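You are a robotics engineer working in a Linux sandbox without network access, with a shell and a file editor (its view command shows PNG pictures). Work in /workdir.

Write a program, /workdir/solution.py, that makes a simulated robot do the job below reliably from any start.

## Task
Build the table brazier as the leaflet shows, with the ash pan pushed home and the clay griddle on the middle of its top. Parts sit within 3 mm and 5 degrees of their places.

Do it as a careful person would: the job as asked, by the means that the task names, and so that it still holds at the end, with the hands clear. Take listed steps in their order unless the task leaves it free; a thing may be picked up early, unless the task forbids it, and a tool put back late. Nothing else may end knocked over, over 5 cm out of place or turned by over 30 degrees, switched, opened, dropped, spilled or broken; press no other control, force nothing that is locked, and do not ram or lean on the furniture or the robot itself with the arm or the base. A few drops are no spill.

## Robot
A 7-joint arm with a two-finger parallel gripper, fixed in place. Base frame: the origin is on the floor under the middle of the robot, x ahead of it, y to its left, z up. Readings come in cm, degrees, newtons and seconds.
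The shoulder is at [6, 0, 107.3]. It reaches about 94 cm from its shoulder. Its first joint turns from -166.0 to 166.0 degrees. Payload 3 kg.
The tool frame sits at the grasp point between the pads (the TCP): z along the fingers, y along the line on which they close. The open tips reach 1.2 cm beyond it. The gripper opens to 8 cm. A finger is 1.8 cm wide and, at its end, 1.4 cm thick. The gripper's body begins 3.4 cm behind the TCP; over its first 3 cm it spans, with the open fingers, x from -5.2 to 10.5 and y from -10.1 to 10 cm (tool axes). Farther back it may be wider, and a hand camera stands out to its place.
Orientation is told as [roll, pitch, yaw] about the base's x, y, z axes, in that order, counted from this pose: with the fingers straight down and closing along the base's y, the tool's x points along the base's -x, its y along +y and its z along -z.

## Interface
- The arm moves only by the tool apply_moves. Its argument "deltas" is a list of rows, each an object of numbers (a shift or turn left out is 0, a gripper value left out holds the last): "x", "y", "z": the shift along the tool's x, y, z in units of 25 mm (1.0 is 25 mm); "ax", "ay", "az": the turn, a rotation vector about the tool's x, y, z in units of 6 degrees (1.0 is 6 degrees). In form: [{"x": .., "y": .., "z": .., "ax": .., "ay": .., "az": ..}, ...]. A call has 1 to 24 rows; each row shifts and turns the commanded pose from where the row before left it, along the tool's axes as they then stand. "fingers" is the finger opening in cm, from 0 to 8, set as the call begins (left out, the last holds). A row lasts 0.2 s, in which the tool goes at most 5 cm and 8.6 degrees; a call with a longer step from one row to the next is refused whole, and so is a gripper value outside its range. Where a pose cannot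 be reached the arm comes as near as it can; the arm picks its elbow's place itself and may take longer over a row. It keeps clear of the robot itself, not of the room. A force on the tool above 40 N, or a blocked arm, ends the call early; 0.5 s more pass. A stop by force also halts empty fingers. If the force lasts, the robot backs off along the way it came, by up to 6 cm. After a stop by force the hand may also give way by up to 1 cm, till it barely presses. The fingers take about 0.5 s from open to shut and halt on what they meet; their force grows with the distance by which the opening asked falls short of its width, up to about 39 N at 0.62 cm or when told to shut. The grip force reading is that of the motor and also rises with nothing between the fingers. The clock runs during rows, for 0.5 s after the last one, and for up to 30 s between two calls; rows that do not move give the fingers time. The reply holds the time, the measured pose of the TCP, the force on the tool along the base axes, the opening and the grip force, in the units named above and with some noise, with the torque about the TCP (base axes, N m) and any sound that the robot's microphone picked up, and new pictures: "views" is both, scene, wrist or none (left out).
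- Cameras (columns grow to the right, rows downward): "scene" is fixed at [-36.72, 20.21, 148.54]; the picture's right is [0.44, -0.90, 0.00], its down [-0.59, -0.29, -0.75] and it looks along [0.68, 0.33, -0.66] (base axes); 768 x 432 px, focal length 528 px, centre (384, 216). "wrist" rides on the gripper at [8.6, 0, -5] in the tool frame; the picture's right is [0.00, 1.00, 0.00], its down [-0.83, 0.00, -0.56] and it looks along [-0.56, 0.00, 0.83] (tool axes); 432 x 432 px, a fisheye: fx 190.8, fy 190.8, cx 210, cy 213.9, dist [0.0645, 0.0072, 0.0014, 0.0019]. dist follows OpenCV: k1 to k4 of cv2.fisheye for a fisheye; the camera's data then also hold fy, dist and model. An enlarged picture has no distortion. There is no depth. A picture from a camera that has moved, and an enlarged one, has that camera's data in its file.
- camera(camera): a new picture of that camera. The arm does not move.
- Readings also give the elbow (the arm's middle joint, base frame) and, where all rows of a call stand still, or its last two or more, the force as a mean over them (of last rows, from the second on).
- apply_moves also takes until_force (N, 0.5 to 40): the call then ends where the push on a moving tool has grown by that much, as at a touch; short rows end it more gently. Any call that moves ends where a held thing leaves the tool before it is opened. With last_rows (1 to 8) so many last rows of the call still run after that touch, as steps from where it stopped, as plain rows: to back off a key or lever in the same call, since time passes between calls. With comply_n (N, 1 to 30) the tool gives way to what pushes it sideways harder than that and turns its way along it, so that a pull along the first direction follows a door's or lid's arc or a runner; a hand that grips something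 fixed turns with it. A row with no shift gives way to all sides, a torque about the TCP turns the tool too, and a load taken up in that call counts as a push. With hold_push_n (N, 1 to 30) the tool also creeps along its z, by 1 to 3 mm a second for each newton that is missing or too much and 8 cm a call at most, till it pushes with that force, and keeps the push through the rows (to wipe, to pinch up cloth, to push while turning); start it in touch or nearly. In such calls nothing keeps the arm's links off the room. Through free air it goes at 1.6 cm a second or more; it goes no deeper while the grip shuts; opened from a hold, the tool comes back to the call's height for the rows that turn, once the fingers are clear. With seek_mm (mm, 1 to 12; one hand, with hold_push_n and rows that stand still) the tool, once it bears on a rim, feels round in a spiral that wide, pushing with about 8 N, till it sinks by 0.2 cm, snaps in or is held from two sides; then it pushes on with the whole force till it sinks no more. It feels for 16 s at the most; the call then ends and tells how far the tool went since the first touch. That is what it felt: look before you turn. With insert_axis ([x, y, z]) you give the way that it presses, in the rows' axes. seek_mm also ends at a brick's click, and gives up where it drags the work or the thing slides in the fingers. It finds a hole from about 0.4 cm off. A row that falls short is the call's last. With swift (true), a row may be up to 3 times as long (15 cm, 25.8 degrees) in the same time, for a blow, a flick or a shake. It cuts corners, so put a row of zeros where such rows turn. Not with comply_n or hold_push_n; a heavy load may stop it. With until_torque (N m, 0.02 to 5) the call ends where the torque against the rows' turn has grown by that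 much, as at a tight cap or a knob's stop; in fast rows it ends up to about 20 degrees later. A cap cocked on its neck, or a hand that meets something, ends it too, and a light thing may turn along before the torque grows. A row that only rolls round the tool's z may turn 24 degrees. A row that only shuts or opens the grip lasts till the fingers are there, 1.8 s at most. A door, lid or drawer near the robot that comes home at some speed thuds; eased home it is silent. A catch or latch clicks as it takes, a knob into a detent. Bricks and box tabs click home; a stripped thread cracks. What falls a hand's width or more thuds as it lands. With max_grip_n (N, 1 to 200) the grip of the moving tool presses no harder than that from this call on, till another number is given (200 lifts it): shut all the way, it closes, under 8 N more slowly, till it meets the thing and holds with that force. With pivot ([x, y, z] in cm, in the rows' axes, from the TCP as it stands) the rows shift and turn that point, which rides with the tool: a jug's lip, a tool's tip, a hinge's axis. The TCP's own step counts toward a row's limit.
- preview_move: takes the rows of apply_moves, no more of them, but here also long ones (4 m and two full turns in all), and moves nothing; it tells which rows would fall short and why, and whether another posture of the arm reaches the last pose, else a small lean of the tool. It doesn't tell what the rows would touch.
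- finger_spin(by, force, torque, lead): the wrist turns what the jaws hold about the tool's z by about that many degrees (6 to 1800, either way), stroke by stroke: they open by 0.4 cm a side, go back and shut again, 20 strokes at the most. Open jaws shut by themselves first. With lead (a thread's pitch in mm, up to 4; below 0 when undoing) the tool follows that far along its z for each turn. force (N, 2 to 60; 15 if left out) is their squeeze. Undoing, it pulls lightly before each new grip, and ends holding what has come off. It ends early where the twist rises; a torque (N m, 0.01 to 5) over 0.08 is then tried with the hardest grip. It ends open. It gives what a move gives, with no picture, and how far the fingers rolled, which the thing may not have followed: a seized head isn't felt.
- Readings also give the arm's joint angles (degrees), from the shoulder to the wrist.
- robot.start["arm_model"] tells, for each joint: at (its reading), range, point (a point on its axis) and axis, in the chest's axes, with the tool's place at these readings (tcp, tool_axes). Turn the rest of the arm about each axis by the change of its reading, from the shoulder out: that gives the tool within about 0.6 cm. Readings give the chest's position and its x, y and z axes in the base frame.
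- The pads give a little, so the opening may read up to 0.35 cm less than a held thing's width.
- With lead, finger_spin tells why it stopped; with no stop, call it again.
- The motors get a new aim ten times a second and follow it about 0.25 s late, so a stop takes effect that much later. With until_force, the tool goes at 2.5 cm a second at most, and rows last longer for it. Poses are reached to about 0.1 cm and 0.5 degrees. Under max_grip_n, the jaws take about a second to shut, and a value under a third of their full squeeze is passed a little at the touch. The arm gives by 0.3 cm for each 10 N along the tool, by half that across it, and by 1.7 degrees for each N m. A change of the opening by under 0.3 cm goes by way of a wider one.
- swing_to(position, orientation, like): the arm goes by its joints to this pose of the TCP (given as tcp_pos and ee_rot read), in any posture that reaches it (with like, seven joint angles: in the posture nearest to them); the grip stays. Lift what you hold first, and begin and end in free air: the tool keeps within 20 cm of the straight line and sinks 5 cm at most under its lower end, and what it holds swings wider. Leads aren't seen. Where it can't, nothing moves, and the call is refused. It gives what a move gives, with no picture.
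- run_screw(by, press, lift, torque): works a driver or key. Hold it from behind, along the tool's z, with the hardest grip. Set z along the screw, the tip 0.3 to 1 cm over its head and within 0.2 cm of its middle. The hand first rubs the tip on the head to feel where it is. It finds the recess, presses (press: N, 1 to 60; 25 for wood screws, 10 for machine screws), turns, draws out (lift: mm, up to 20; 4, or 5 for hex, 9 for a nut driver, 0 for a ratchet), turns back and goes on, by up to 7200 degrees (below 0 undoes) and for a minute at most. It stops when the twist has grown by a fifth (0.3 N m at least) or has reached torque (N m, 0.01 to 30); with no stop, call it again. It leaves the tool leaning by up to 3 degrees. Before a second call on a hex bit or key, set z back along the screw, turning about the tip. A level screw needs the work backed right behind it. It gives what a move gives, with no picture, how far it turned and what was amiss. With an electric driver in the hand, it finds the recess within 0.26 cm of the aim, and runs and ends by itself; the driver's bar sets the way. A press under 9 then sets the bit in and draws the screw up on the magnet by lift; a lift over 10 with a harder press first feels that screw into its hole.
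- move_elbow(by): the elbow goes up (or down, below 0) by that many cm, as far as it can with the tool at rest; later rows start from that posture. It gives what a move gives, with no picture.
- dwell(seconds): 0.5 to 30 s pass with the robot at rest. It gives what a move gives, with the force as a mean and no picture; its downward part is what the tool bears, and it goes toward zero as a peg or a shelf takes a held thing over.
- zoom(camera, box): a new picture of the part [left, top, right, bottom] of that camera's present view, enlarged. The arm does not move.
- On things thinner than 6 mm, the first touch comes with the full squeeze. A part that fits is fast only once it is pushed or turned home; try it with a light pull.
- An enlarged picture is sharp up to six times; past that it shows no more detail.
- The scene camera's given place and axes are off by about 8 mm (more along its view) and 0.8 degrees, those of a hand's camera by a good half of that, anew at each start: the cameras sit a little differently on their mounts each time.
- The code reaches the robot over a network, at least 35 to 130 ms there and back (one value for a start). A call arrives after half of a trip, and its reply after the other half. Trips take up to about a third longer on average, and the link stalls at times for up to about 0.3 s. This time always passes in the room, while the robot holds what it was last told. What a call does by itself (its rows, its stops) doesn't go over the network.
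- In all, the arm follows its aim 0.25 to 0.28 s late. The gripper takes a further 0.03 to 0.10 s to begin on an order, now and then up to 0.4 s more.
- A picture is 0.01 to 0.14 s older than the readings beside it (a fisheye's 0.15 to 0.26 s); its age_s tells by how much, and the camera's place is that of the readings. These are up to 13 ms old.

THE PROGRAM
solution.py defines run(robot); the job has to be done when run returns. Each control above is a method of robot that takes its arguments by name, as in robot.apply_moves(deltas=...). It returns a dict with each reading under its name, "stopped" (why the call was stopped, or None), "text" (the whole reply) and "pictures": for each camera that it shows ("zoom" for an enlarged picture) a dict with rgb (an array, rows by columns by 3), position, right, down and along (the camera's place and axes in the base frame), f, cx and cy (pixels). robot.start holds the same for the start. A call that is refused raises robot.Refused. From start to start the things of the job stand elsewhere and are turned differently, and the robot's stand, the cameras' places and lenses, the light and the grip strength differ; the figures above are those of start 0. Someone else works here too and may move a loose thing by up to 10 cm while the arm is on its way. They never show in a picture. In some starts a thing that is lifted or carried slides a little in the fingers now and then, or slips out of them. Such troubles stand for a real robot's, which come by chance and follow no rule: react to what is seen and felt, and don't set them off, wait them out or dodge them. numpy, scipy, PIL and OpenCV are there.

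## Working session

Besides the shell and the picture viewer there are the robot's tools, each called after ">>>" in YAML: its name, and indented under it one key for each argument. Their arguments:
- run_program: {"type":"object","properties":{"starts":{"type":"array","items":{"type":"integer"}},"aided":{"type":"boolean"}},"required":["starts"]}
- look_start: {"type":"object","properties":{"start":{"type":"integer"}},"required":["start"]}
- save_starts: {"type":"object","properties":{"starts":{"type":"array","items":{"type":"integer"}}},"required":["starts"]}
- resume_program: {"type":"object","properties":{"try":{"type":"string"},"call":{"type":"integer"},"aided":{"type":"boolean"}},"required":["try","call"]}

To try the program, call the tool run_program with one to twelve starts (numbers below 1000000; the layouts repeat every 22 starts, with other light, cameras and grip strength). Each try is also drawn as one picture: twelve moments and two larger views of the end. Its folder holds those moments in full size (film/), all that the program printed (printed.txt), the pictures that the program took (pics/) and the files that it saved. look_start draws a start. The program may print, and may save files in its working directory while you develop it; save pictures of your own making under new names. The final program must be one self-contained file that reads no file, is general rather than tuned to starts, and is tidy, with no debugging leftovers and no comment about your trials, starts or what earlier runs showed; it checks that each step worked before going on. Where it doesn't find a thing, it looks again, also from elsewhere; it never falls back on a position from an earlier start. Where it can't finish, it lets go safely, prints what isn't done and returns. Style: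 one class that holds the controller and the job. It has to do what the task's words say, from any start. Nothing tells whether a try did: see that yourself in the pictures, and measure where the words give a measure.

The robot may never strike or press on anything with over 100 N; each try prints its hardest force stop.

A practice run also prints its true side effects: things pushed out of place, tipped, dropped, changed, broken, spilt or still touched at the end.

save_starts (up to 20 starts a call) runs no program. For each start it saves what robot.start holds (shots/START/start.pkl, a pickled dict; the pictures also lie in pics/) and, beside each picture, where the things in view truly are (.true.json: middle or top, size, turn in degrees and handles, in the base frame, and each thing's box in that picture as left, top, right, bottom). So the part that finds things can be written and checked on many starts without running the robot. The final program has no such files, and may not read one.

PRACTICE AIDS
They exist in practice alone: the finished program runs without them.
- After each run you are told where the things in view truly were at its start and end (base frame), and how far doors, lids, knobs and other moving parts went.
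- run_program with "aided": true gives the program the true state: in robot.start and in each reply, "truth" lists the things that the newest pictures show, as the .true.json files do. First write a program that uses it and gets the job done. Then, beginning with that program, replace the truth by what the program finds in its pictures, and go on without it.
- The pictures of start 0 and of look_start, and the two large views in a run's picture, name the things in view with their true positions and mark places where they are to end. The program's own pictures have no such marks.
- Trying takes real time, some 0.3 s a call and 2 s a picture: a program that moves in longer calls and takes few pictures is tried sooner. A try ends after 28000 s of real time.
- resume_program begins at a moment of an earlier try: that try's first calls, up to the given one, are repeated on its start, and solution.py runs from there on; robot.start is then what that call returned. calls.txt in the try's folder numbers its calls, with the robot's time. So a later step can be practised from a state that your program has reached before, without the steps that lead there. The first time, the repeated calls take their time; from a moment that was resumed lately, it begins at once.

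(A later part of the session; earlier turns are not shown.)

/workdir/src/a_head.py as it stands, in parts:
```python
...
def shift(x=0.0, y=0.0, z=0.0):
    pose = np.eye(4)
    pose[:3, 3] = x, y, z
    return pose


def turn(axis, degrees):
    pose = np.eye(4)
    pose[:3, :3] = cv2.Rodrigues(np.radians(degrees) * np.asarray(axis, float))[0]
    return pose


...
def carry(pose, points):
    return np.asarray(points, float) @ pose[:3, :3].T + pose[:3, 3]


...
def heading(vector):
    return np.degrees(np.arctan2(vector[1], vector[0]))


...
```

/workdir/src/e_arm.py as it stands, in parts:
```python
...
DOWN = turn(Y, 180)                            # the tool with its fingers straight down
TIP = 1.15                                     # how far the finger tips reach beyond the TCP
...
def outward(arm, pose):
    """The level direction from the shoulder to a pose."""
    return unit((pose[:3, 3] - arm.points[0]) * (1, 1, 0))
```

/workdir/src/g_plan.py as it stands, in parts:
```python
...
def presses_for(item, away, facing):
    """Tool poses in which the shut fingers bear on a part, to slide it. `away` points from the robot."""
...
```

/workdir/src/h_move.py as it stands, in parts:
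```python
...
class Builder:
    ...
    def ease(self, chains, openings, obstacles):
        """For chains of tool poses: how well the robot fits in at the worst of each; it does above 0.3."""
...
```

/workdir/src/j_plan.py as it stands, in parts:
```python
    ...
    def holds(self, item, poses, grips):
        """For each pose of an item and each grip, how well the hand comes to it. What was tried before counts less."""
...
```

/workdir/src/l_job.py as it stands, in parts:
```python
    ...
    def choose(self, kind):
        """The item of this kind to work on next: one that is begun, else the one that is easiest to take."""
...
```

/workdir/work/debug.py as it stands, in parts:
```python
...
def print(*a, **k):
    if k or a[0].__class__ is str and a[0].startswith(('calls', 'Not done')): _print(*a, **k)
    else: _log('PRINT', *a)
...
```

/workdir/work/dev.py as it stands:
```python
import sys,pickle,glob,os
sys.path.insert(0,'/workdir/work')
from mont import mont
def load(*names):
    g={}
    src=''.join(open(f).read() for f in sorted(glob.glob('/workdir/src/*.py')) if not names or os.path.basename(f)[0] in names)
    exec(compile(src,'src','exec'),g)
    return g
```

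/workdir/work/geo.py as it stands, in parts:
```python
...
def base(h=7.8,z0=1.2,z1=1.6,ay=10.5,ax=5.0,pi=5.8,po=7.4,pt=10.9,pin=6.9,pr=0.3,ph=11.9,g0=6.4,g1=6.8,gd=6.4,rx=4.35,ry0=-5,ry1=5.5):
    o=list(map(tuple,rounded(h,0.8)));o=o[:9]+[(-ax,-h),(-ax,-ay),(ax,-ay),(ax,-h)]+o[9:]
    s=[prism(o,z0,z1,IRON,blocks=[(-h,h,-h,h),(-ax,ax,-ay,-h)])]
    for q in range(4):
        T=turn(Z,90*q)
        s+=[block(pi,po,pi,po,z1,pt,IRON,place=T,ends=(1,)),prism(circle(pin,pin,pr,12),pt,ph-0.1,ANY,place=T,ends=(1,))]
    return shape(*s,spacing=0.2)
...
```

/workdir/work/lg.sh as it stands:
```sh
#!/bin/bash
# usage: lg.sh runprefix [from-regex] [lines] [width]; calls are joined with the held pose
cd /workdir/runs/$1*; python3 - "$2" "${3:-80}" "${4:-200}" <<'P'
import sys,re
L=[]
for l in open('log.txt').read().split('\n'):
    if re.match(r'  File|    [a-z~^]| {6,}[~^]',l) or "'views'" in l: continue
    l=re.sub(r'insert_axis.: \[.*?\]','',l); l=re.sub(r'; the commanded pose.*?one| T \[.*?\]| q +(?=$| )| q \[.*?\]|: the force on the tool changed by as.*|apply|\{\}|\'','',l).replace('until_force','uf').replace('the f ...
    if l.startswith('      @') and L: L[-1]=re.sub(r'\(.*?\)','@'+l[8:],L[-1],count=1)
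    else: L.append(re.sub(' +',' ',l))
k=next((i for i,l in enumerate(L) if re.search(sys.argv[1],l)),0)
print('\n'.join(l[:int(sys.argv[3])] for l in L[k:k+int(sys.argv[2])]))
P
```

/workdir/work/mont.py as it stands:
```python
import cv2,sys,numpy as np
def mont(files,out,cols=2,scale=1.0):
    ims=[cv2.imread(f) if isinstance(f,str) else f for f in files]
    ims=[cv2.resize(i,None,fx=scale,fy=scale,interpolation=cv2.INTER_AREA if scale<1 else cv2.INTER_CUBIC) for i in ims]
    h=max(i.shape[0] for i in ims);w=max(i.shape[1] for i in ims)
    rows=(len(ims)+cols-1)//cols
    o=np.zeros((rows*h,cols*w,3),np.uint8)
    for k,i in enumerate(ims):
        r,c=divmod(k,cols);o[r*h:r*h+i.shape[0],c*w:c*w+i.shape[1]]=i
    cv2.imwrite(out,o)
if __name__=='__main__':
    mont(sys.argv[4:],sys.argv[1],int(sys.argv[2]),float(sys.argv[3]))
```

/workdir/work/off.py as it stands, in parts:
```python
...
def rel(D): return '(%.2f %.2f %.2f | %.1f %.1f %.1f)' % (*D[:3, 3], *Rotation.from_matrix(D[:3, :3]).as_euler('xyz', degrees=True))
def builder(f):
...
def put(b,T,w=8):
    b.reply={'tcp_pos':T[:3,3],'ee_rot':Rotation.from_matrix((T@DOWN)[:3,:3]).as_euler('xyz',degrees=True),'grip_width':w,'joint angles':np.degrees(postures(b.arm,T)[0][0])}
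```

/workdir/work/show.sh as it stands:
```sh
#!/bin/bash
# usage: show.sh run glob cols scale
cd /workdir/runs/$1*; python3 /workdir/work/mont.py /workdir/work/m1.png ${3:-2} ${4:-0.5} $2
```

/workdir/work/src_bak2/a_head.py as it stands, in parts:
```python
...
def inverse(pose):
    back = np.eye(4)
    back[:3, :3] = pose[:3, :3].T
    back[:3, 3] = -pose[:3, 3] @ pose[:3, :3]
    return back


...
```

```bash
cd /workdir/work; ./lg.sh 063_start527 'INSTALL ash' 22 190 | grep -v '^ BASE'; python3 e25.py 063_start529/state214.pkl; ls ../runs/063_start529 | grep state | tr '\n' ' '
```

```text
INSTALL ash pan call 223 cpu 146
ROUND call 223
 #224 t508.8 12 (35.22 -7.32 14.81 | 0.0 -4.8 -50.8) F [-1.1, -0.3, -0.7] w 1.34 0.0 
REMEASURE ash pan True (32.61 -0.48 0.02 | 0.0 0.0 -146.1) change (-1.33 -3.24 0.00 | -0.0 -0.0 1.2) d037_re_ash_pan
TAKE ash pan (-0.00 -1.60 1.60 | 0.0 -0.0 90.0) open 3.3 scoop 0 short 0.0
 #227 t512.8 4 {fingers: 3.3} (31.68 1.15 7.64 | 0.2 -0.3 -56.4) F [0.7, 0.1, -0.4] w 3.33 0.1
REMEASURE ash pan True (32.59 -0.48 0.01 | 0.0 0.0 -146.1) change (0.02 -0.02 -0.01 | 0.0 -0.0 0.0) d038_re_ash_pan
 #230 t515.9 3 {uf: 6} (31.83 0.66 4.07 | -0.1 0.2 -56.3) F [0.6, 0.5, -0.1] w 3.33 0.1
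 #231 t517.9 7 {uf: 5} (31.85 0.90 1.65 | -0.1 0.1 -56.3) F [0.2, 0.9, -0.1] w 3.33 0.0 
 #232 t519.5 4 {fingers: 0.0} (31.85 0.90 1.64 | -0.1 0.1 -56.4) F [-0.14, 0.12, -0.03] w 1.41 21.9
 #233 t521.5 7 {uf: 15} @(32.66 -0.44 3.05 | -0.1 -0.2 -146.4) F [0.1, -0.3, -1.1] w 1.36 22.3 
 #234 t522.7 3 (31.87 0.90 4.67 | -0.2 0.1 -56.4) F [0.17, 0.12, -0.7] w 1.36 21.8
SIGHT ash pan base (-0.00 0.00 0.00 | 0.0 0.0 -0.0) item (32.47 -0.15 0.83 | -4.1 -0.0 -146.6) from grip (0.22 -0.02 2.16 | -0.2 3.9 0.3) [0.80/119] d039_sight_ash_pan
 #236 t530.9 24 (10.52 -10.95 21.56 | -0.4 -2.6 48.1) F [0.9, 1.2, -1.6] w 1.35 22.4 
 #237 t532.5 13 (4.99 -15.83 20.56 | -0.6 -3.5 69.7) F [1.0, 1.0, 0.3] w 0.01 16.1 STOP 6: the held thing left the tool heard: thud
RAISE in travel the ash pan slipped out of the fingers
PRINT the ash pan slipped out of the fingers
 #238 t534.7 6 {uf: 10, fingers: 1.51} (4.94 -15.82 24.54 | -0.5 -3.4 69.7) F [-1.2, 0.8, -0.9] w 1.52 0.0 heard: thud
AGAIN call 238
 #239 t536.4 5 (9.61 -6.70 23.13 | -0.1 20.0 56.8) F [0.2, 0.5, -0.8] w 1.52 0.0
 #241 t540.1 11 (3.45 -9.10 23.38 | 0.2 -4.9 -13.9) F [0.2, 0.5, 0.2] w 1.52 0.2 
 #243 t545.5 19 (9.61 -13.45 23.31 | -0.3 -4.7 126.8) F [-0.4, -0.3, 0.6] w 1.52 0.1 
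063_start529/state214.pkl [('(36.00 21.31 0.06 | -0.0 -0.0 81.6)', True)]
   4s the hand cannot get at the grate
state136.pkl state140.pkl state162.pkl state165.pkl state189.pkl state197.pkl state20.pkl state200.pkl state207.pkl state214.pkl state218.pkl state222.pkl state226.pkl state50.pkl state53.pkl state79.pkl state82.pkl state94.pkl 
```

```bash
cd /workdir/work; sed -n 215,320p ../src/d_vision.py; cat > e32.py <<'E'
from off import *
b,_=builder('/workdir/runs/063_start529/state214.pkl'); put(b,b.base.pose@shift(0,0,25)@DOWN); B=inverse(b.base.pose)
it=b.choose('grate'); away=outward(b.arm,it.pose); print(rel(B@it.pose), rel(it.pose), 'r',np.linalg.norm((it.pose[:3,3]-b.arm.points[0])[:2]), 'away',heading(away))
for tilt in (20,30,45,55,65,75):
  out=[]
  for yaw in (0,90,180,270):
    best=0
    for r in np.arange(76,96,0.5):
        P=shift(*(b.arm.points[0]*(1,1,0)+r*away+75.3*Z))@turn(Z,heading(away))@turn(Y,-tilt)@turn(Z,yaw)@DOWN
        m=b.ease([[P]],0,np.zeros((0,5,3)))[0]
        if m>0.3: best=r
    out.append(best)
  print(tilt,out)
E
python3 e32.py
```

```text
    around = (inside[:, None] + 1.1 * np.array([X, Y, -X, -Y])).reshape(-1, 3)
    free = np.ones(len(around), bool)
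    for height in (-0.6, 0, 0.6):
        local = carry(inverse(rest), around + height * Z)[:, None]
        free &= ~np.all((local > part.boxes[:, 0] - 0.4) & (local < part.boxes[:, 1] + 0.4), 2).any(1)
    against = np.repeat(weights, 4)[free]
    return (np.r_[inside, around[free]], np.r_[tints, np.repeat(tints, 4)[free]],
            np.r_[weights, -0.5 * against / against.sum()])


def uncovered(view, screens):
    """1 for the pixels that show none of the screens, else 0."""
    mask = np.ones(view.rgb.shape[:2], np.float32)
    lattice = np.array(list(product((0, 0.5, 1), repeat=3)))
    for pose, boxes in screens:
        for low, high in boxes:
            points = carry(inverse(view.camera) @ pose, low + lattice * (high - low))
            pixels = project(view, points[points[:, 2] > 0])
            if len(pixels) > 2:
                cv2.fillConvexPoly(mask, cv2.convexHull(np.round(pixels).astype(np.int32)), 0)
    return mask


def agreement(views, maps, grid, tint, screens=None):
    """How well the views agree that the points of a grid have a tint. `maps` has each view's tints and mask."""
    total, seen = 0.3 * np.log(0.2), 0.3
    for view, (tints, mask) in zip(views, maps):
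        local = carry(inverse(view.camera), grid)
        pixels = project(view, local)
        vote = sample(mask, pixels) * in_picture(view, local, pixels, 1)
        if screens:
            vote *= ~hidden(grid.reshape(-1, 3), view.camera[:3, 3], screens).reshape(vote.shape)
        total, seen = total + vote * np.log(0.1 + sample(tints[..., tint], pixels)), seen + vote
    return (np.exp(total / seen) - 0.1).astype(np.float32)


def likely_poses(views, part, rest, yaws, centre, radius, screens, count=20):
    """Places round `centre` at which the views agree on a part's tints, the best first."""
    cell, storey = 0.4, 0.8
    points, tints, weights = stencil(part, rest)
    half = int(np.linalg.norm(points[:, :2], axis=1).max() / cell) + 2
    cells = int(radius / cell)
    line = np.arange(-cells - half, cells + half + 1) * cell
    storeys = (points[:, 2] // storey).astype(int)
    maps = [(tint_maps(view.rgb), uncovered(view, screens + [view.hand])) for view in views]
    layers = []
    for number, tint in set(zip(storeys, tints)):
        chosen = (storeys == number) & (tints == tint)
        grid = np.stack(np.meshgrid(line, line, points[chosen, 2].mean()), -1)[:, :, 0] + centre
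        layers.append((agreement(views, maps, grid, tint), chosen))
    peaks = []
    for yaw in yaws:
        spots = np.round(carry(turn(Z, yaw), points)[:, :2] / cell).astype(int) + half
        score = 0
        for layer, chosen in layers:
            mask = np.zeros((2 * half + 1, 2 * half + 1), np.float32)
            np.add.at(mask, (spots[chosen, 1], spots[chosen, 0]), weights[chosen])
            score = score + cv2.matchTemplate(layer, mask, cv2.TM_CCORR)
        for row, column in np.argwhere((score == cv2.dilate(score, np.ones((5, 5)))) & (score > 0.1)):
            place = centre + cell * np.array([column - cells, row - cells, 0])
            peaks.append((score[row, column], yaw, place))
    kept = []
    for score, yaw, place in sorted(peaks, key=lambda peak: -peak[0]):
        if all(np.linalg.norm(place - other) > 1.5 or abs(wrap(yaw - angle)) > 16 for angle, other in kept):
            kept.append((yaw, place))
            if len(kept) == count:
                break
    return [shift(*place) @ turn(Z, yaw) @ rest for yaw, place in kept]


def tumbled_poses(views, part, rest, tint, centre, radius, screens, alike, count=24):
    """Poses at any slant in which a flat part fills the room where the views agree on its tint, the best first.

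    `alike` are the screens that have this tint themselves.
    """
    cell = 0.6
    points, _, weights = stencil(part, rest)
    inside, around = (np.flatnonzero(chosen) for chosen in (weights > 0.1 * weights.max(), weights < 0))
    index = np.r_[inside[::len(inside) // 36 + 1], around[::len(around) // 24 + 1]]
    points, weights = points[index], np.where(weights[index] > 0, 1, -0.7)
    middle_point = points[weights > 0].mean(0)
    rim = int(np.linalg.norm(points - middle_point, axis=1).max() / cell) + 2
    line = np.arange(-int(radius / cell) - rim, int(radius / cell) + rim + 1) * cell
    floor = np.stack(np.meshgrid(line, line, 0), -1)[:, :, 0] + centre
    maps = [(tint_maps(view.rgb), uncovered(view, alike + [view.hand])) for view in views]
    room = np.array([agreement(views, maps, floor + z * Z, tint, screens) for z in np.arange(0.1, 17, cell)])
    room = np.pad(room, ((rim, rim), (0, 0), (0, 0)))
    seeds = ndimage.uniform_filter(room, (1, 5, 5))
    cells = np.argwhere(seeds[:, rim:-rim:2, rim:-rim:2] > 0.15) * (1, 2, 2) + (0, rim, rim)
    cells = cells[np.argsort(-seeds[tuple(cells.T)])[:2500]]
    turns = [turn(Z, towards) @ turn(Y, tilt) @ turn(Z, yaw) for tilt in range(0, 91, 10) for yaw in range(0, 180, 15)
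             for towards in np.linspace(0, 360, 1 + int(28 * np.sin(np.radians(tilt))), endpoint=False)]
    strides = np.array(room.strides) // room.itemsize
    steps = np.array([np.round(carry(pose, points - middle_point)[:, [2, 1, 0]] / cell).astype(int) @ strides for pose in turns])
    scores = np.array([room.ravel()[start + steps] @ weights.astype(np.float32) for start in cells @ strides])
    kept = []
    for best in np.argsort(-scores.ravel())[:3000]:
        (z, row, column), pose = cells[best // len(turns)], turns[best % len(turns)]
        pose = shift(*floor[row, column] + (0.1 + (z - rim) * cell) * Z) @ pose
        if len(kept) < count and all(np.linalg.norm(pose[:3, 3] - other[:3, 3]) > 2
                                     or np.abs(np.diag(pose.T @ other)[:3]).min() < 0.93 for other in kept):
            kept.append(pose)
    return [pose @ shift(*-middle_point) @ rest for pose in kept]


(36.00 21.31 0.06 | -0.0 -0.0 81.6) (69.40 66.77 74.01 | -0.0 0.0 81.7) r 92.08275963309934 away 46.49177385660965
20 [np.float64(85.5), np.float64(85.5), np.float64(85.5), np.float64(85.5)]
30 [0, 0, np.float64(87.0), 0]
45 [0, 0, 0, 0]
55 [0, 0, 0, 0]
65 [0, 0, 0, 0]
75 [0, 0, 0, 0]
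```

```bash
cd /workdir/work; cat > e32.py <<'E'
from off import *
b,_=builder('/workdir/runs/063_start529/state214.pkl'); put(b,b.base.pose@shift(0,0,25)@DOWN); B=inverse(b.base.pose)
it=b.choose('grate'); away=outward(b.arm,it.pose)
corners = np.array([(x, y, TIP) for x in (-0.9, 0.9) for y in (-1.4, 1.4)])
for tilt in (20,30,37,45,52,60):
  out=[]
  for yaw in (0,90,180,270):
    rs=np.arange(76,98,0.5); Ps=[]
    for r in rs:
        P=turn(Z,heading(away))@turn(Y,-tilt)@turn(Z,yaw)@DOWN; tips=carry(P,corners); d=tips[:,2]
        P[:3,3]=b.arm.points[0]*(1,1,0)+r*away+74.4*Z-tips[d<d.min()+.05].mean(0); Ps.append([P])
    m=b.ease(Ps,0,np.zeros((0,5,3))); out.append((float(rs[m>0.3].max(initial=0)),round(m.max(),1)))
  print(tilt,out)
pr=presses_for(it,away,heading(b.base.pose[:3,0])); m=b.holds(it,[np.eye(4)],pr)[0]; print(len(pr),np.sort(m)[-5:])
for p in np.argsort(-m)[:3]: print(rel(B@pr[p].pose@DOWN))
for t in b.things: print(t.kind, rel(B@t.pose))
E
python3 e32.py
```

```text
20 [(85.0, np.float64(1.0)), (84.5, np.float64(1.0)), (85.0, np.float64(1.0)), (84.5, np.float64(1.0))]
30 [(87.0, np.float64(0.5)), (0.0, np.float64(-0.1)), (87.0, np.float64(1.0)), (0.0, np.float64(-0.1))]
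37 [(0.0, np.float64(-0.9)), (0.0, np.float64(-1.3)), (88.0, np.float64(1.0)), (0.0, np.float64(-1.3))]
45 [(0.0, np.float64(-2.4)), (0.0, np.float64(-2.6)), (89.0, np.float64(0.8)), (0.0, np.float64(-2.6))]
52 [(0.0, np.float64(-3.7)), (0.0, np.float64(-3.7)), (0.0, np.float64(-0.1)), (0.0, np.float64(-3.7))]
60 [(0.0, np.float64(-5.1)), (0.0, np.float64(-5.0)), (0.0, np.float64(-0.9)), (0.0, np.float64(-5.0))]
605 [-0.05738125 -0.04999091 -0.04998943 -0.0427555  -0.02516012]
(33.01 17.51 1.84 | 0.0 -20.0 -45.0)
(36.05 21.12 4.50 | 0.0 -30.0 -75.0)
(35.87 21.19 4.50 | 0.0 -45.0 45.0)
base (-0.00 0.00 0.00 | 0.0 0.0 0.0)
leaflet (3.08 20.28 0.56 | 60.2 0.0 -0.0)
pot frame (-27.67 14.57 0.05 | -0.0 -0.0 90.5)
griddle (-20.42 -6.52 0.05 | 0.0 -0.0 20.3)
rack (18.11 -6.73 0.05 | 0.0 -0.0 -2.6)
grate (36.00 21.31 0.06 | -0.0 -0.0 81.6)
```

```bash
cd /workdir/work; ./lg.sh 059_start502 'INSTALL handle wall call 87' 400 150 | sed '/INSTALL draught/q' 2>/dev/null| grep 'TAKE\|RAISE\|SLIDE' | cut -c1-135; ls ../runs/063_start524 | grep state | tr '\n' ' '; ./show.sh 063_start524 'd011*.jpg' 1 0.8
```

```text
SLIDE handle wall (0.75 17.52 3.92 | -0.0 20.0 -90.0) [-4. 0. -0.] 
SLIDE handle wall (-2.61 17.76 3.95 | -0.0 20.0 -90.0) [-3.5 -2. 0. ] 
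SLIDE handle wall (-5.56 15.83 3.68 | 0.0 0.0 60.0) [-1.9 -0.5 0. ] 
TAKE handle wall (-0.00 1.81 7.16 | -0.0 60.0 90.0) open 6.800000000000001 scoop 54 short 0.0
state106.pkl state119.pkl state132.pkl state145.pkl state150.pkl state154.pkl state158.pkl state162.pkl state20.pkl state45.pkl state48.pkl state78.pkl state81.pkl state93.pkl 
```

View /workdir/runs/063_start524/film/11_412s.png

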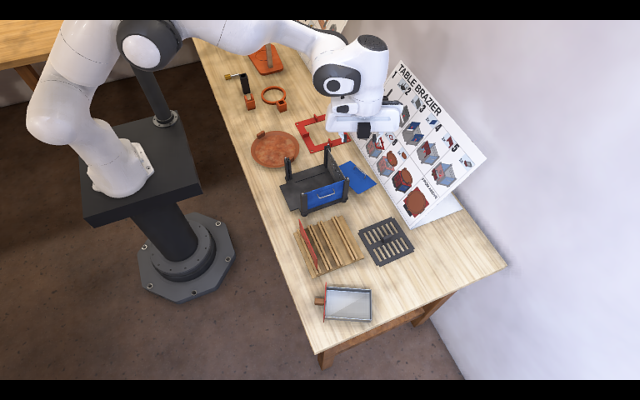

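```bash
cd /workdir; wc -l src/*; cat src/a_head* src/c_parts* src/g_plan*
```

```text
    76 src/a_head.py
    69 src/b_shape.py
   119 src/c_parts.py
   319 src/d_vision.py
   111 src/e_arm.py
   273 src/f_find.py
   261 src/g_plan.py
   179 src/h_move.py
   240 src/i_look.py
   116 src/j_plan.py
   221 src/k_handle.py
   113 src/l_job.py
  2097 total
"""Builds the table brazier.

Every part is found by fitting its shape to the hand camera's pictures, once on the
table and once more in the fingers, and is then brought home under force control.
Lengths are in cm, angles in degrees, poses are 4 x 4 matrices in the robot's frame.
"""
from itertools import compress, product
from types import SimpleNamespace as Record

import cv2
import numpy as np
from numpy.linalg import inv as inverse
from scipy import ndimage
from scipy.spatial import KDTree
from scipy.spatial.transform import Rotation

X, Y, Z = np.eye(3)


# ---------------------------------------------------------------- poses

def shift(x=0.0, y=0.0, z=0.0):
    pose = np.eye(4)
    pose[:3, 3] = x, y, z
    return pose


def turn(axis, degrees):
    pose = np.eye(4)
    pose[:3, :3] = cv2.Rodrigues(np.radians(degrees) * np.asarray(axis, float))[0]
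    return pose


def nudge(step):
    """The pose of a shift (cm) and a rotation vector (radians)."""
    pose = shift(*step[:3])
    pose[:3, :3] = cv2.Rodrigues(np.array(step[3:], float))[0]
    return pose


def carry(pose, points):
    return np.asarray(points, float) @ pose[:3, :3].T + pose[:3, 3]


def rotation_vector(matrix):
    return Rotation.from_matrix(matrix[:3, :3]).as_rotvec()


def gap(a, b):
    """Distance and angle between two poses."""
    between = inverse(a) @ b
    return np.linalg.norm(between[:3, 3]), np.degrees(np.linalg.norm(rotation_vector(between)))


def aside(a, b):
    """How far the one pose is from lying straight above the other; a turn counts at 6 cm from its axis."""
    return np.linalg.norm(a[:2, 3] - b[:2, 3]) + gap(a, b)[1] / 10


def heading(vector):
    return np.degrees(np.arctan2(vector[1], vector[0]))


def slant(vector):
    """Angle between a unit vector and straight up."""
    return np.degrees(np.arccos(np.clip(vector[2], -1, 1)))


def wrap(degrees):
    return (degrees + 180) % 360 - 180


def unit(vector):
    return vector / np.maximum(np.linalg.norm(vector, axis=-1, keepdims=True), 1e-9)


# ---------------------------------------------------------------- the kit

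FLOOR, POST_TOP, PIN_TOP = 1.8, 10.9, 11.9     # heights on the base, from the table
GROOVE = 6.6                                   # from the base's middle to a wall's plane
WALL_HEIGHT, LEDGE = 9.0, 3.8                  # from a wall's lower edge
SHEET = 0.12                                   # half a wall's thickness
HANDLE_OUT, HANDLE_UP = 1.7, 6.8
RACK_FLOOR, RACK_TOP, RACK_SLOTS = 0.8, 2.2, (-6.0, -2.75, 0.45, 5.05)
RACK_GAPS = (-4.38, -1.15)                     # the narrow ones between its slots
FRAME_HEIGHT = 2.1
WALL_WEIGHT = 2.3                              # newtons, of the heaviest
UPRIGHT = turn(X, 90)
QUARTERS = [turn(Z, angle) for angle in (0, 90, 180, 270)]


def fourfold(corner):
    return [tuple(carry(quarter, (*point, 0))[:2]) for quarter in QUARTERS for point in corner]


def rounded_square(half, radius):
    return fourfold(circle(half - radius, half - radius, radius, 8)[:3])


def base_shape():
    """Origin on the table amid the posts; the apron points along -y."""
    plate = rounded_square(7.8, 0.8)
    plate[9:9] = [(-5, -7.8), (-5, -10.5), (5, -10.5), (5, -7.8)]
    solids = [prism(plate, 1.2, FLOOR - 0.02, IRON, blocks=[(-7.8, 7.8, -7.8, 7.8), (-5, 5, -10.5, -7.8)])]
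    for quarter in QUARTERS:
        solids += [block(5.8, 7.39, 5.8, 7.39, FLOOR, POST_TOP - 0.01, IRON, place=quarter, ends=(1,)),
                   prism(circle(6.95, 6.95, 0.3, 12), POST_TOP, PIN_TOP - 0.12, ANY, place=quarter, ends=(1,))]
    return shape(*solids)


def wall_shape(tint, notch=False, handle=False):
    """Origin amid the lower edge, z up, y towards the outside. Bare steel mirrors, so its top edge shines."""
    plate = [(6, 0), (6.3, 0.6), (6.3, WALL_HEIGHT), (-6.3, WALL_HEIGHT), (-6.3, 0.6), (-6, 0)]
    blocks = None
    if notch:
        plate += [(-4.3, 0), (-4.3, 3), (4.3, 3), (4.3, 0)]
        blocks = [(-6.3, 6.3, 3, WALL_HEIGHT), (-6.3, -4.3, 0, 3), (4.3, 6.3, 0, 3)]
    solids = [prism(plate, -SHEET, SHEET, tint, place=UPRIGHT, blocks=blocks)]
    if tint == ANY:
        solids.append(block(-6.3, 6.3, -SHEET, SHEET, WALL_HEIGHT + 0.002, WALL_HEIGHT + 0.004, SHINE))
    if handle:
        rod = circle(0, 0, 0.17, 12)
        solids += [block(-4, 4, -1.5, -0.1, LEDGE - 0.25, LEDGE, tint),
                   prism(rod, -2.1, 2.1, METAL, place=shift(0, HANDLE_OUT, HANDLE_UP) @ turn(Y, 90), ends=())]
        solids += [prism(rod, 0.1, 1.3, METAL, place=shift(x, 0, HANDLE_UP) @ turn(X, -90), ends=())
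                   for x in (-2.5, 2.5)]
    return shape(*solids)


def cornered(wall):
    """A wall with the short edges across its corners: all that tells how it sits when it is seen edge on."""
    def across(z, faces, shade):
        edges = [[(side * 6.3, y, z), (side * 6.3, y + 0.01, z), *(unit(np.array(pair, float)) * (side, 1, 1))]
                 for side in (1, -1) for y in np.linspace(-0.03, 0.02, 8) for pair in faces]
        return Record(edges=np.array(edges), tint=shade, boxes=[(4 * Z, 4 * Z)])
    corners = shape(across(WALL_HEIGHT, [(X, Z), (X, -Z)], ANY), across(0.6, [(5 * X + Z, 2 * X - Z)], wall.tints[0]))
    return joined(wall, corners, np.eye(4))


def pan_shape():
    """Origin under the middle of the front plate's back; the tray lies along +y."""
    return shape(block(-3.98, 3.98, 0, 12.03, 0, 2.32, METAL), block(-4.8, 4.8, -0.22, 0, 0, 3.4, RED),
                 block(-0.65, 0.65, -2.72, -0.22, 0.5, 2.48, BROWN))


def grate_shape():
    """The fin stands along x."""
    slots = [rectangle(x - 0.4, x + 0.4, y, y + 4.2) for x in np.arange(-3, 4) * 1.5 for y in (-5, 0.8)]
    return shape(prism(fourfold([(6.3, 5.65), (5.65, 5.65), (5.65, 6.3)]), 0, 0.4, IRON, holes=slots),
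                 block(-1.3, 1.3, -0.48, 0.48, 0.4, 3, IRON, ends=(1,)), spacing=0.4)


def frame_shape():
    holes = [rounded_square(5.2, 0.3)] + [circle(x, y, 0.4, 12) for x, y in fourfold([(6.95, 6.95)])]
    bands = [(-7.8, 7.8, 5.2, 7.8), (-7.8, 7.8, -7.8, -5.2), (5.2, 7.8, -5.2, 5.2), (-7.8, -5.2, -5.2, 5.2)]
    return shape(prism(rounded_square(7.8, 0.5), 0, 0.3, RED, holes=holes, blocks=bands),
                 *[block(5.32, 7.68, -0.28, 0.28, 0.3, FRAME_HEIGHT - 0.03, RED, place=quarter, ends=(1,))
                   for quarter in QUARTERS])


def griddle_shape():
    """The lugs stand on the x axis."""
    dish = [(-x, x, -y, y) for x, y in ((8.0, 2.1), (7.1, 4.2), (5.8, 5.8), (4.2, 7.1), (2.1, 8.0))]
    rim = prism(circle(0, 0, 8.3, 90), 1.25, 1.28, CLAY, blocks=dish)
    rim.boxes.append(((-5.2, -5.2, 0), (5.2, 5.2, 1.2)))
    return shape(rim, *[block(7.25, 8.1, -1.5, 1.5, 1.3, 2.95, CLAY, place=half, ends=(1,)) for half in QUARTERS[::2]])


def rack_shape():
    ribs = [block(-7.46, 7.46, y + side - 0.28, y + side + 0.28, RACK_FLOOR, RACK_TOP, ANY, ends=(1,))
            for y in RACK_SLOTS for side in (-0.48, 0.48)]
    return shape(block(-7.5, 7.5, -8, 8, 0, RACK_FLOOR, ANY), *ribs, spacing=0.6)


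def leaflet_shape():
    """Origin amid the lower edge; the board lies in the x-y plane and faces +z."""
    return shape(block(-21, 21, 0, 30, -0.3, 0, PAPER), spacing=1.0)


def table_shape():
    """Origin on the front edge, which alone is drawn; y points inwards."""
    front = Record(edges=np.array([[(-45, 0, 0), (45, 0, 0), -Y, Z]], float), tint=ANY, boxes=[((-99, 0, -75), (99, 199, 0))])
    return shape(front, spacing=1.0)


SHAPES = {"base": base_shape(), "pierced wall": wall_shape(ANY), "handle wall": wall_shape(BLUE, handle=True),
          "draught wall": wall_shape(RED, notch=True), "ash pan": pan_shape(), "grate": grate_shape(),
          "pot frame": frame_shape(), "griddle": griddle_shape(), "rack": rack_shape(),
          "leaflet": leaflet_shape(), "table": table_shape()}
FALLEN = {**SHAPES, "pierced wall": wall_shape(METAL)}
HOLES = np.array([(1.4 * column, 0, z) for z in (5.5, 7.0) for column in range(-3, 4)])
VENTS = shape(*[prism(circle(x, z, 0.28, 8)[::-1], -SHEET, SHEET, ANY, place=UPRIGHT) for x, _, z in HOLES])
LEAFLET = shift(3, 20.3, 0.45) @ turn(X, 60.6)      # where it leans, seen from the base




# ---------------------------------------------------------------- grips and places

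PAD = 0.3                                      # from the TCP to the middle of the pads
SWING = 30                                     # the hand's angle to the normal of a wall that hangs by its handle
HANG = 13                                      # the slant at which a wall's handle is straight above its lower edge
PAN_SHORT = 5.5                                # how far from home the pan is put down, to be pushed
LEANS = [(sign * tilt, 0) for tilt in (5, 10, 20, 30, 45) for sign in (1, -1)] + [(0, 0), (0, -15), (0, 15)]
SCOOPS = ((0, 1.4), (0, 2.6), (15, 3), (30, 5))      # angle and opening
WALL_PLACES = {side: turn(Z, angle) @ shift(0, GROOVE, FLOOR)
               for side, angle in (("back", 0), ("left", 90), ("front", 180), ("right", -90))}
PLACES = {"pierced wall": WALL_PLACES["back"], "draught wall": WALL_PLACES["front"],
          "ash pan": shift(0, -GROOVE - 0.1, FLOOR), "grate": shift(z=FLOOR + LEDGE),
          "pot frame": shift(z=POST_TOP), "griddle": shift(z=POST_TOP + FRAME_HEIGHT)}
STEPS = [("pierced wall", WALL_PLACES["back"]), ("handle wall", WALL_PLACES["right"]),
         ("handle wall", WALL_PLACES["left"])] + list(PLACES.items())[1:]
ENTRIES = {"pierced wall": POST_TOP - FLOOR, "draught wall": POST_TOP - FLOOR, "handle wall": POST_TOP - FLOOR,
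           "grate": POST_TOP - FLOOR - LEDGE, "pot frame": PIN_TOP - POST_TOP, "griddle": 0.0}
SYMMETRY = {"pierced wall": QUARTERS[::2], "draught wall": QUARTERS[::2], "handle wall": QUARTERS[:1],
            "ash pan": QUARTERS[:1], "grate": QUARTERS[::2], "pot frame": QUARTERS, "griddle": QUARTERS[::2]}


def pinch(x, y, floor, yaw, tilt, width, spare, cost=0.0, frame=np.eye(4)):
    """A grip whose finger tips end just above `floor`. At yaw 0 it closes along the part's y.

    The open hand comes to `pose`, from above or for the last `run_in` cm along its fingers. It then feels
    `feel` cm deeper, or goes through the poses of `scoop`, and shuts. Lifted, it holds the part in `carried`.
    The part may hang `aslant` on its way, and is let go `short` cm above its place.
    """
    lean = np.radians(abs(tilt))
    height = floor + (TIP - PAD) * np.cos(lean) + 0.9 * np.sin(lean)
    pose = frame @ shift(x, y, height) @ turn(Z, yaw) @ DOWN @ turn(Y, tilt) @ shift(z=-PAD)
    play = (0.4, 0.06, 0.3, 0.15, 4, 0.3) if width < 0.5 else (0.4, 0.15, 0.4, 3, 6, 1.5)
    return Record(pose=pose, carried=pose, run_in=0, feel=0, scoop=[], rise=[], aslant=False, short=0, width=width,
                  opening=width + spare, release=width + spare, cost=cost + abs(tilt) / 60, play=play)


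def approach(grip, pose):
    """The tool poses by which the open hand comes to its grip on a part that has this pose."""
    goal = pose @ grip.pose
    near = goal @ shift(z=-grip.run_in) if grip.run_in else shift(z=2.5) @ goal
    return [shift(z=3.5) @ near, near, goal]


def roomy(grips, item):
    """Those of the grips in which the hand's body keeps clear of the part itself."""
    return [grip for grip in grips if clearance(blocks_at(grip.carried, HAND), blocks_at(np.eye(4), item.part.boxes)) > 0.3]


def by_the_handle(item, yaw, tilt, steep, back):
    """A grip on the ends of a lying wall's handle.

    Lifted, the wall swings down till it meets the finger tips. Lest it pry itself out there, the hand turns
    along with it till it is this steep, drawing back for room. Upright, its weight would turn it again, so it
    is kept hanging aslant until the grooves hold its lower edge.
    """
    def swung(degrees):
        return shift(0, 0.85, HANDLE_UP) @ turn(X, -degrees) @ shift(0, -0.85, -HANDLE_UP)

    def risen(share):
        sunk = lowest(blocks_of([item])) - lowest(blocks_at(item.pose @ swung(share * whole), item.part.boxes))
        offset = sunk * Z + share * back * (np.cross(item.pose[:3, 0], Z) + 0.4 * Z)
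        return shift(*offset @ item.pose[:3, :3]) @ swung(max(share * whole - swing, 0)) @ grip.pose

    grip = pinch(0, 0, 0, yaw, 0, 5.4, 1.4, (abs(tilt - 16) + 2 * (60 - steep) + back) / 50)
    tips = shift(0, SHEET + 0.17 + 0.9 * abs(np.sin(np.radians(tilt))), HANDLE_UP - 0.1)
    grip.pose = tips @ turn(X, -90 - tilt) @ turn(Z, yaw) @ DOWN @ shift(z=-TIP)
    whole = max(steep - 90 + slant(item.pose[:3, 2]), 0)
    swing = min(SWING + tilt, whole)
    grip.carried, grip.aslant = swung(-swing) @ grip.pose, True
    grip.rise = [risen(share) for share in np.linspace(0, 1, 8)[1:]]
    return grip


def scooping(grip, edge, span, upper, angle, opening):
    """The grip, made by putting one open finger under an edge and raising the wall by this angle about the far one."""
    def raised(degrees):
        return edge @ shift(z=-span) @ turn(X, -upper * degrees) @ shift(z=span) @ inverse(edge)

    last = raised(angle) @ grip.carried
    rises = np.linspace(0, max(angle - np.degrees(np.arcsin((opening / 2 - SHEET) / span)), 0), 4)
    track = np.array([carry(raised(rise), edge[:3, 3]) for rise in rises])
    scoop = [shift(*point - track[-1]) @ last for point in track] if angle else []
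    start = shift(*-0.4 * upper * raised(angle)[:3, 1]) @ scoop[0] if angle else last
    return Record(**{**vars(grip), "pose": start, "scoop": scoop, "run_in": 2.4, "opening": opening,
                     "cost": grip.cost + angle / 120 + 0.3 * (opening < 2)})


def by_the_rim(item):
    """Grips on the top and side edges of a fallen wall. Held by its side, it slides the last way down its grooves."""
    edges = [(shift(x, 0, WALL_HEIGHT), WALL_HEIGHT, (0, 25, -25), abs(x) / 12) for x in (0, 2.4, -2.4, 4.7, -4.7)]
    edges += [(shift(6.3 * side, 0, z) @ turn(Y, 90 * side), 12.6, (0, 25, -25, 50, -50), 0.6 + (8 - z) / 4)
              for side in (1, -1) for z in (7.8, 6, 4)]
    grips = []
    for edge, span, tilts, cost in edges:
        for grip in roomy([pinch(0, 0, -1.85, yaw, tilt, 0.2, 1.1, cost, edge) for yaw in (0, 180) for tilt in tilts], item):
            if span > WALL_HEIGHT:
                grip.short = PIN_TOP + 0.4 - FLOOR - lowest(blocks_at(grip.carried, hand_boxes(1.3)[len(HAND):]))
            hinged = lies(item) and abs((item.pose @ edge)[2, 0]) < 0.4
            grips += [scooping(grip, edge, span, np.sign(item.pose[2, 1]), angle, opening) for angle, opening in SCOOPS
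                      if grip.short < 7.6 and (hinged or not angle)]
    return grips


def by_the_notch(item):
    """Grips from the notch to the top edge of a draught wall, for when it lies level. It is let go above the apron."""
    square = shift(z=6) @ turn(X, -90 * np.sign(item.pose[2, 1]))
    centre = item.pose @ square
    level = shift(*carry(centre, np.outer((3, -3), Y)).min(0) * Z + centre[:3, 3] * (1, 1, 0)) @ turn(Z, heading(centre[:3, 0]))
    grips = [pinch(x, 0, 0.6, yaw, 0, 6.0, 1.4, abs(x) / 8, square) for x in (0, 2.5, -2.5) for yaw in (0, 180)]
    return [Record(**{**vars(grip), "pose": inverse(item.pose) @ level @ inverse(square) @ grip.pose, "feel": 1.1, "short": 4.5})
            for grip in grips]


def by_the_ledge(item):
    """Grips on the ledge of a wall that lies on its handle."""
    ledge = shift(z=LEDGE - SHEET) @ UPRIGHT
    return roomy([pinch(x, 0, 0.35, yaw, tilt, 0.2, 2.0, abs(x) / 8, ledge)
                  for x in (0, 2, -2) for yaw in (0, 180) for tilt in (0, 25, -25)], item)


def grips_for(item):
    """The ways to hold a part as it rests."""
    if item.kind.endswith("wall"):
        grips = by_the_rim(item) if item.fallen else []
        if item.kind == "handle wall" and lies(item) and item.pose[2, 1] > 0.5:
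            grips += [by_the_handle(item, yaw, tilt, steep, back) for yaw in (90, -90) for tilt in range(-32, 33, 8)
                      for steep, back in ((60, 0), (60, 2.5), (42, 0))]
        elif item.kind == "draught wall" and lies_flat(item):
            grips += by_the_notch(item)
        elif not item.fallen:
            depths = (1.85,) if item.kind == "handle wall" else (3.5, 2.5, 1.7)
            grips += roomy([pinch(0, 0, WALL_HEIGHT - depth, yaw, tilt, 0.2, 1.1, (3.5 - depth) / 2)
                            for depth in depths for yaw in (0, 180) for tilt in range(-30, 31, 10)], item)
        return grips
    if item.kind == "ash pan":
        return [pinch(0, -1.6, 0.45, yaw, tilt, 1.3, 2.0) for yaw in (90, -90) for tilt in range(-42, 43, 7)]
    if item.kind == "grate":
        return [pinch(0, 0, 1.5, yaw, tilt, 2.6 if yaw % 180 else 0.96, 2.0, 0.2 * (yaw % 180 > 0))
                for yaw in (0, 90, 180, 270) for tilt in (0, -5, 5, -15, 15, -25, 25, -35, 35, -45, 45)]
    if item.kind == "pot frame":
        return [pinch(6.5, 0, 0.5, yaw, tilt, 2.36, 1.8, frame=quarter)
                for quarter in QUARTERS for yaw in (90, -90) for tilt in (-15, 0, 15)]
    return [pinch(7.68, 0, 1.45, yaw, tilt, 0.85, 1.8, frame=half)
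            for half in QUARTERS[::2] for yaw in (90, -90) for tilt in (-15, 0, 15)]


def lifts_for(item):
    """The ways to hold a part that is to be put down again and taken anew."""
    if item.kind.endswith("wall"):
        return by_the_ledge(item) if item.kind == "handle wall" and item.pose[2, 1] < -0.5 else []
    return grips_for(item)


def presses_for(item, away, facing):
    """Tool poses in which the shut fingers bear on a part, to slide it. `away` points from the robot."""
    if item.kind == "handle wall" and item.pose[2, 1] > 0:
        spots = [(carry(item.pose, (0, HANDLE_OUT, HANDLE_UP)) + 0.2 * Z, None)]
        spots += [(carry(item.pose, (x, SHEET, z)), item.pose[:3, 1]) for x, z in ((0, 4.2), (-3.6, 4.8), (3.6, 4.8))]
    elif item.kind == "grate":
        spots = [(carry(item.pose, 0.4 * Z) - 4.8 * away, Z), (carry(item.pose, 3 * Z), None)]
    else:
        up = np.sign(item.pose[2, 1])
        spots = [(carry(item.pose, (x, up * SHEET, z)), up * item.pose[:3, 1]) for x, z in ((0, 5.3), (-2.5, 5.3), (2.5, 5.3))]
    corners = np.array([(x, y, TIP) for x in (-0.9, 0.9) for y in (-1.4, 1.4)])
    presses = []
    for (number, (spot, normal)), yaw, (tilt, roll) in product(enumerate(spots), range(0, 360, 15), LEANS):
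        pose = turn(Z, facing + yaw) @ DOWN @ turn(Y, tilt) @ turn(X, roll)
        tips = carry(pose, corners)
        depth = tips @ (Z if normal is None else normal)
        pose[:3, 3] = spot - tips[depth < depth.min() + 0.05].mean(0)
        if clearance(blocks_at(shift(z=0.5) @ pose, hand_boxes(0)), blocks_of([item])) > 0.3:
            presses.append(bearing(pose, 0.3 * min(number, 1) + (abs(tilt) + 2 * abs(roll)) / 90))
    return presses


def bearing(pose, cost, way=None):
    """A pose of the shut fingers to slide a part from: on it, or beside it if they are to push it this way."""
    return Record(pose=pose, way=way, run_in=0, feel=0, scoop=[], rise=[], opening=0, cost=cost)


def shoves_for(item, way):
    """Tool poses from which the shut fingers push a leaning wall lengthwise."""
    points, shoves = points_of(item), []
    for drop, yaw, lean in product((0.6, 1.2, 1.8, 2.6, 3.4), (0, 90, 180, 270), (0, 20, 40)):
        band = points[np.abs(points[:, 2] - points[:, 2].max() + drop) < 0.3]
        for spot, off in product(band[np.argsort(band @ way)[:1]], (0, 0.5, -0.5)):
            pose = turn(Z, heading(way)) @ turn(Y, -lean) @ turn(Z, yaw) @ DOWN
            pose[:3, 3] = spot + off * np.cross(Z, way) + (TIP - 0.9) * Z
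            blocks = lambda back: blocks_at(shift(*-back * way) @ pose, hand_boxes(0))
            back = next((back for back in np.arange(0.8, 4, 0.2) if clearance(blocks(back), blocks_of([item])) > 0.5), None)
            if back and clearance(blocks(back - 1.2)[len(HAND):], blocks_of([item])) < -0.2:
                shoves.append(bearing(shift(*-back * way) @ pose, abs(drop - 2.6) / 6 + lean / 90 + abs(off) / 2, way))
    return shoves


def pushes():
    """Tool poses, seen from the ash pan, in which the shut fingers' edge bears on the end of its knob."""
    return [shift(0, -2.72, 1.7) @ turn(X, lean) @ turn(Z, 90 * side) @ DOWN @ shift(0.9 * side, 0, -TIP)
            for lean in range(25, 61, 5) for side in (1, -1)]


def trials(kind):
    """Shifts to try one by one where a part bears on a rim instead of going in."""
    if kind.endswith("wall"):
        return [shift(x, y) for x, y in ((0, 0.05), (0, 0.2), (0, 0.1), (0.25, 0.2), (-0.25, 0.2), (0, 0.38), (0, -0.1),
                                         (0.45, 0.2), (-0.45, 0.2), (0, 0.2))]
    rings = [shift(x, y) for radius in (0.13, 0.27) for x, y in circle(0, 0, radius, 6)]
    return [np.eye(4)] * 2 + rings


def way_home(kind, goal, short=0):
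    """The poses through which a part comes to its place, or this far above it, from a start in free air."""
    if kind == "ash pan":
        return [goal @ shift(0, -y, 0.3) for y in (12.8, 9, PAN_SHORT)]
    return [shift(z=max(z * (ENTRIES[kind] + 1.2), short)) @ goal for z in (1, 0.5, 0)]


def between(start, goal, length, angle):
    """Even steps from one pose to another, none longer than these."""
    distance, turned = gap(start, goal)
    count = int(max(distance / length, turned / angle)) + 1
    step = inverse(start) @ goal
    whole = np.r_[step[:3, 3], rotation_vector(step)]
    return [start @ nudge(whole * (n + 1) / count) for n in range(count)]


def steadied(poses):
    """The poses, turned so that their lean changes evenly from the first one's to the last one's."""
    axes = np.cross(unit(np.linspace(poses[0][2, :3], poses[-1][2, :3], len(poses))), [pose[2, :3] for pose in poses])
    return [pose @ turn(unit(axis), np.degrees(np.arcsin(np.linalg.norm(axis)))) for pose, axis in zip(poses, axes)]


def lengths(poses):
    """How far along a chain each of its poses lies."""
    return np.r_[0, np.cumsum([distance for distance, _ in map(gap, poses, poses[1:])])]


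def paced(poses, length, angle):
    """Steps of an even size along a chain of poses, with a soft start and end."""
    sizes = [max(distance / length, turned / angle, 1e-6) for distance, turned in map(gap, poses, poses[1:])]
    marks = np.r_[0, np.cumsum(sizes)]
    speeds = np.ones(int(marks[-1]) + 2)
    speeds[[0, -1]] = 0.5
    steps = []
    for mark in np.cumsum(speeds) / speeds.sum() * marks[-1]:
        n = min(np.searchsorted(marks, mark, side="right") - 1, len(sizes) - 1)
        step = inverse(poses[n]) @ poses[n + 1]
        steps.append(poses[n] @ nudge(np.r_[step[:3, 3], rotation_vector(step)] * (mark - marks[n]) / sizes[n]))
    return steps


def blocks_of(things):
    return np.concatenate([blocks_at(item.pose, item.part.boxes) for item in things] + [np.zeros((0, 5, 3))])


def footprint(outline, things):
    """An outline widened to take in these things: the part of the table that is known to be there."""
    points = [np.reshape(outline, (-1, 2))] + [points_of(item)[:, :2] for item in things if not item.fallen]
    return cv2.convexHull(np.concatenate(points).astype(np.float32))
```

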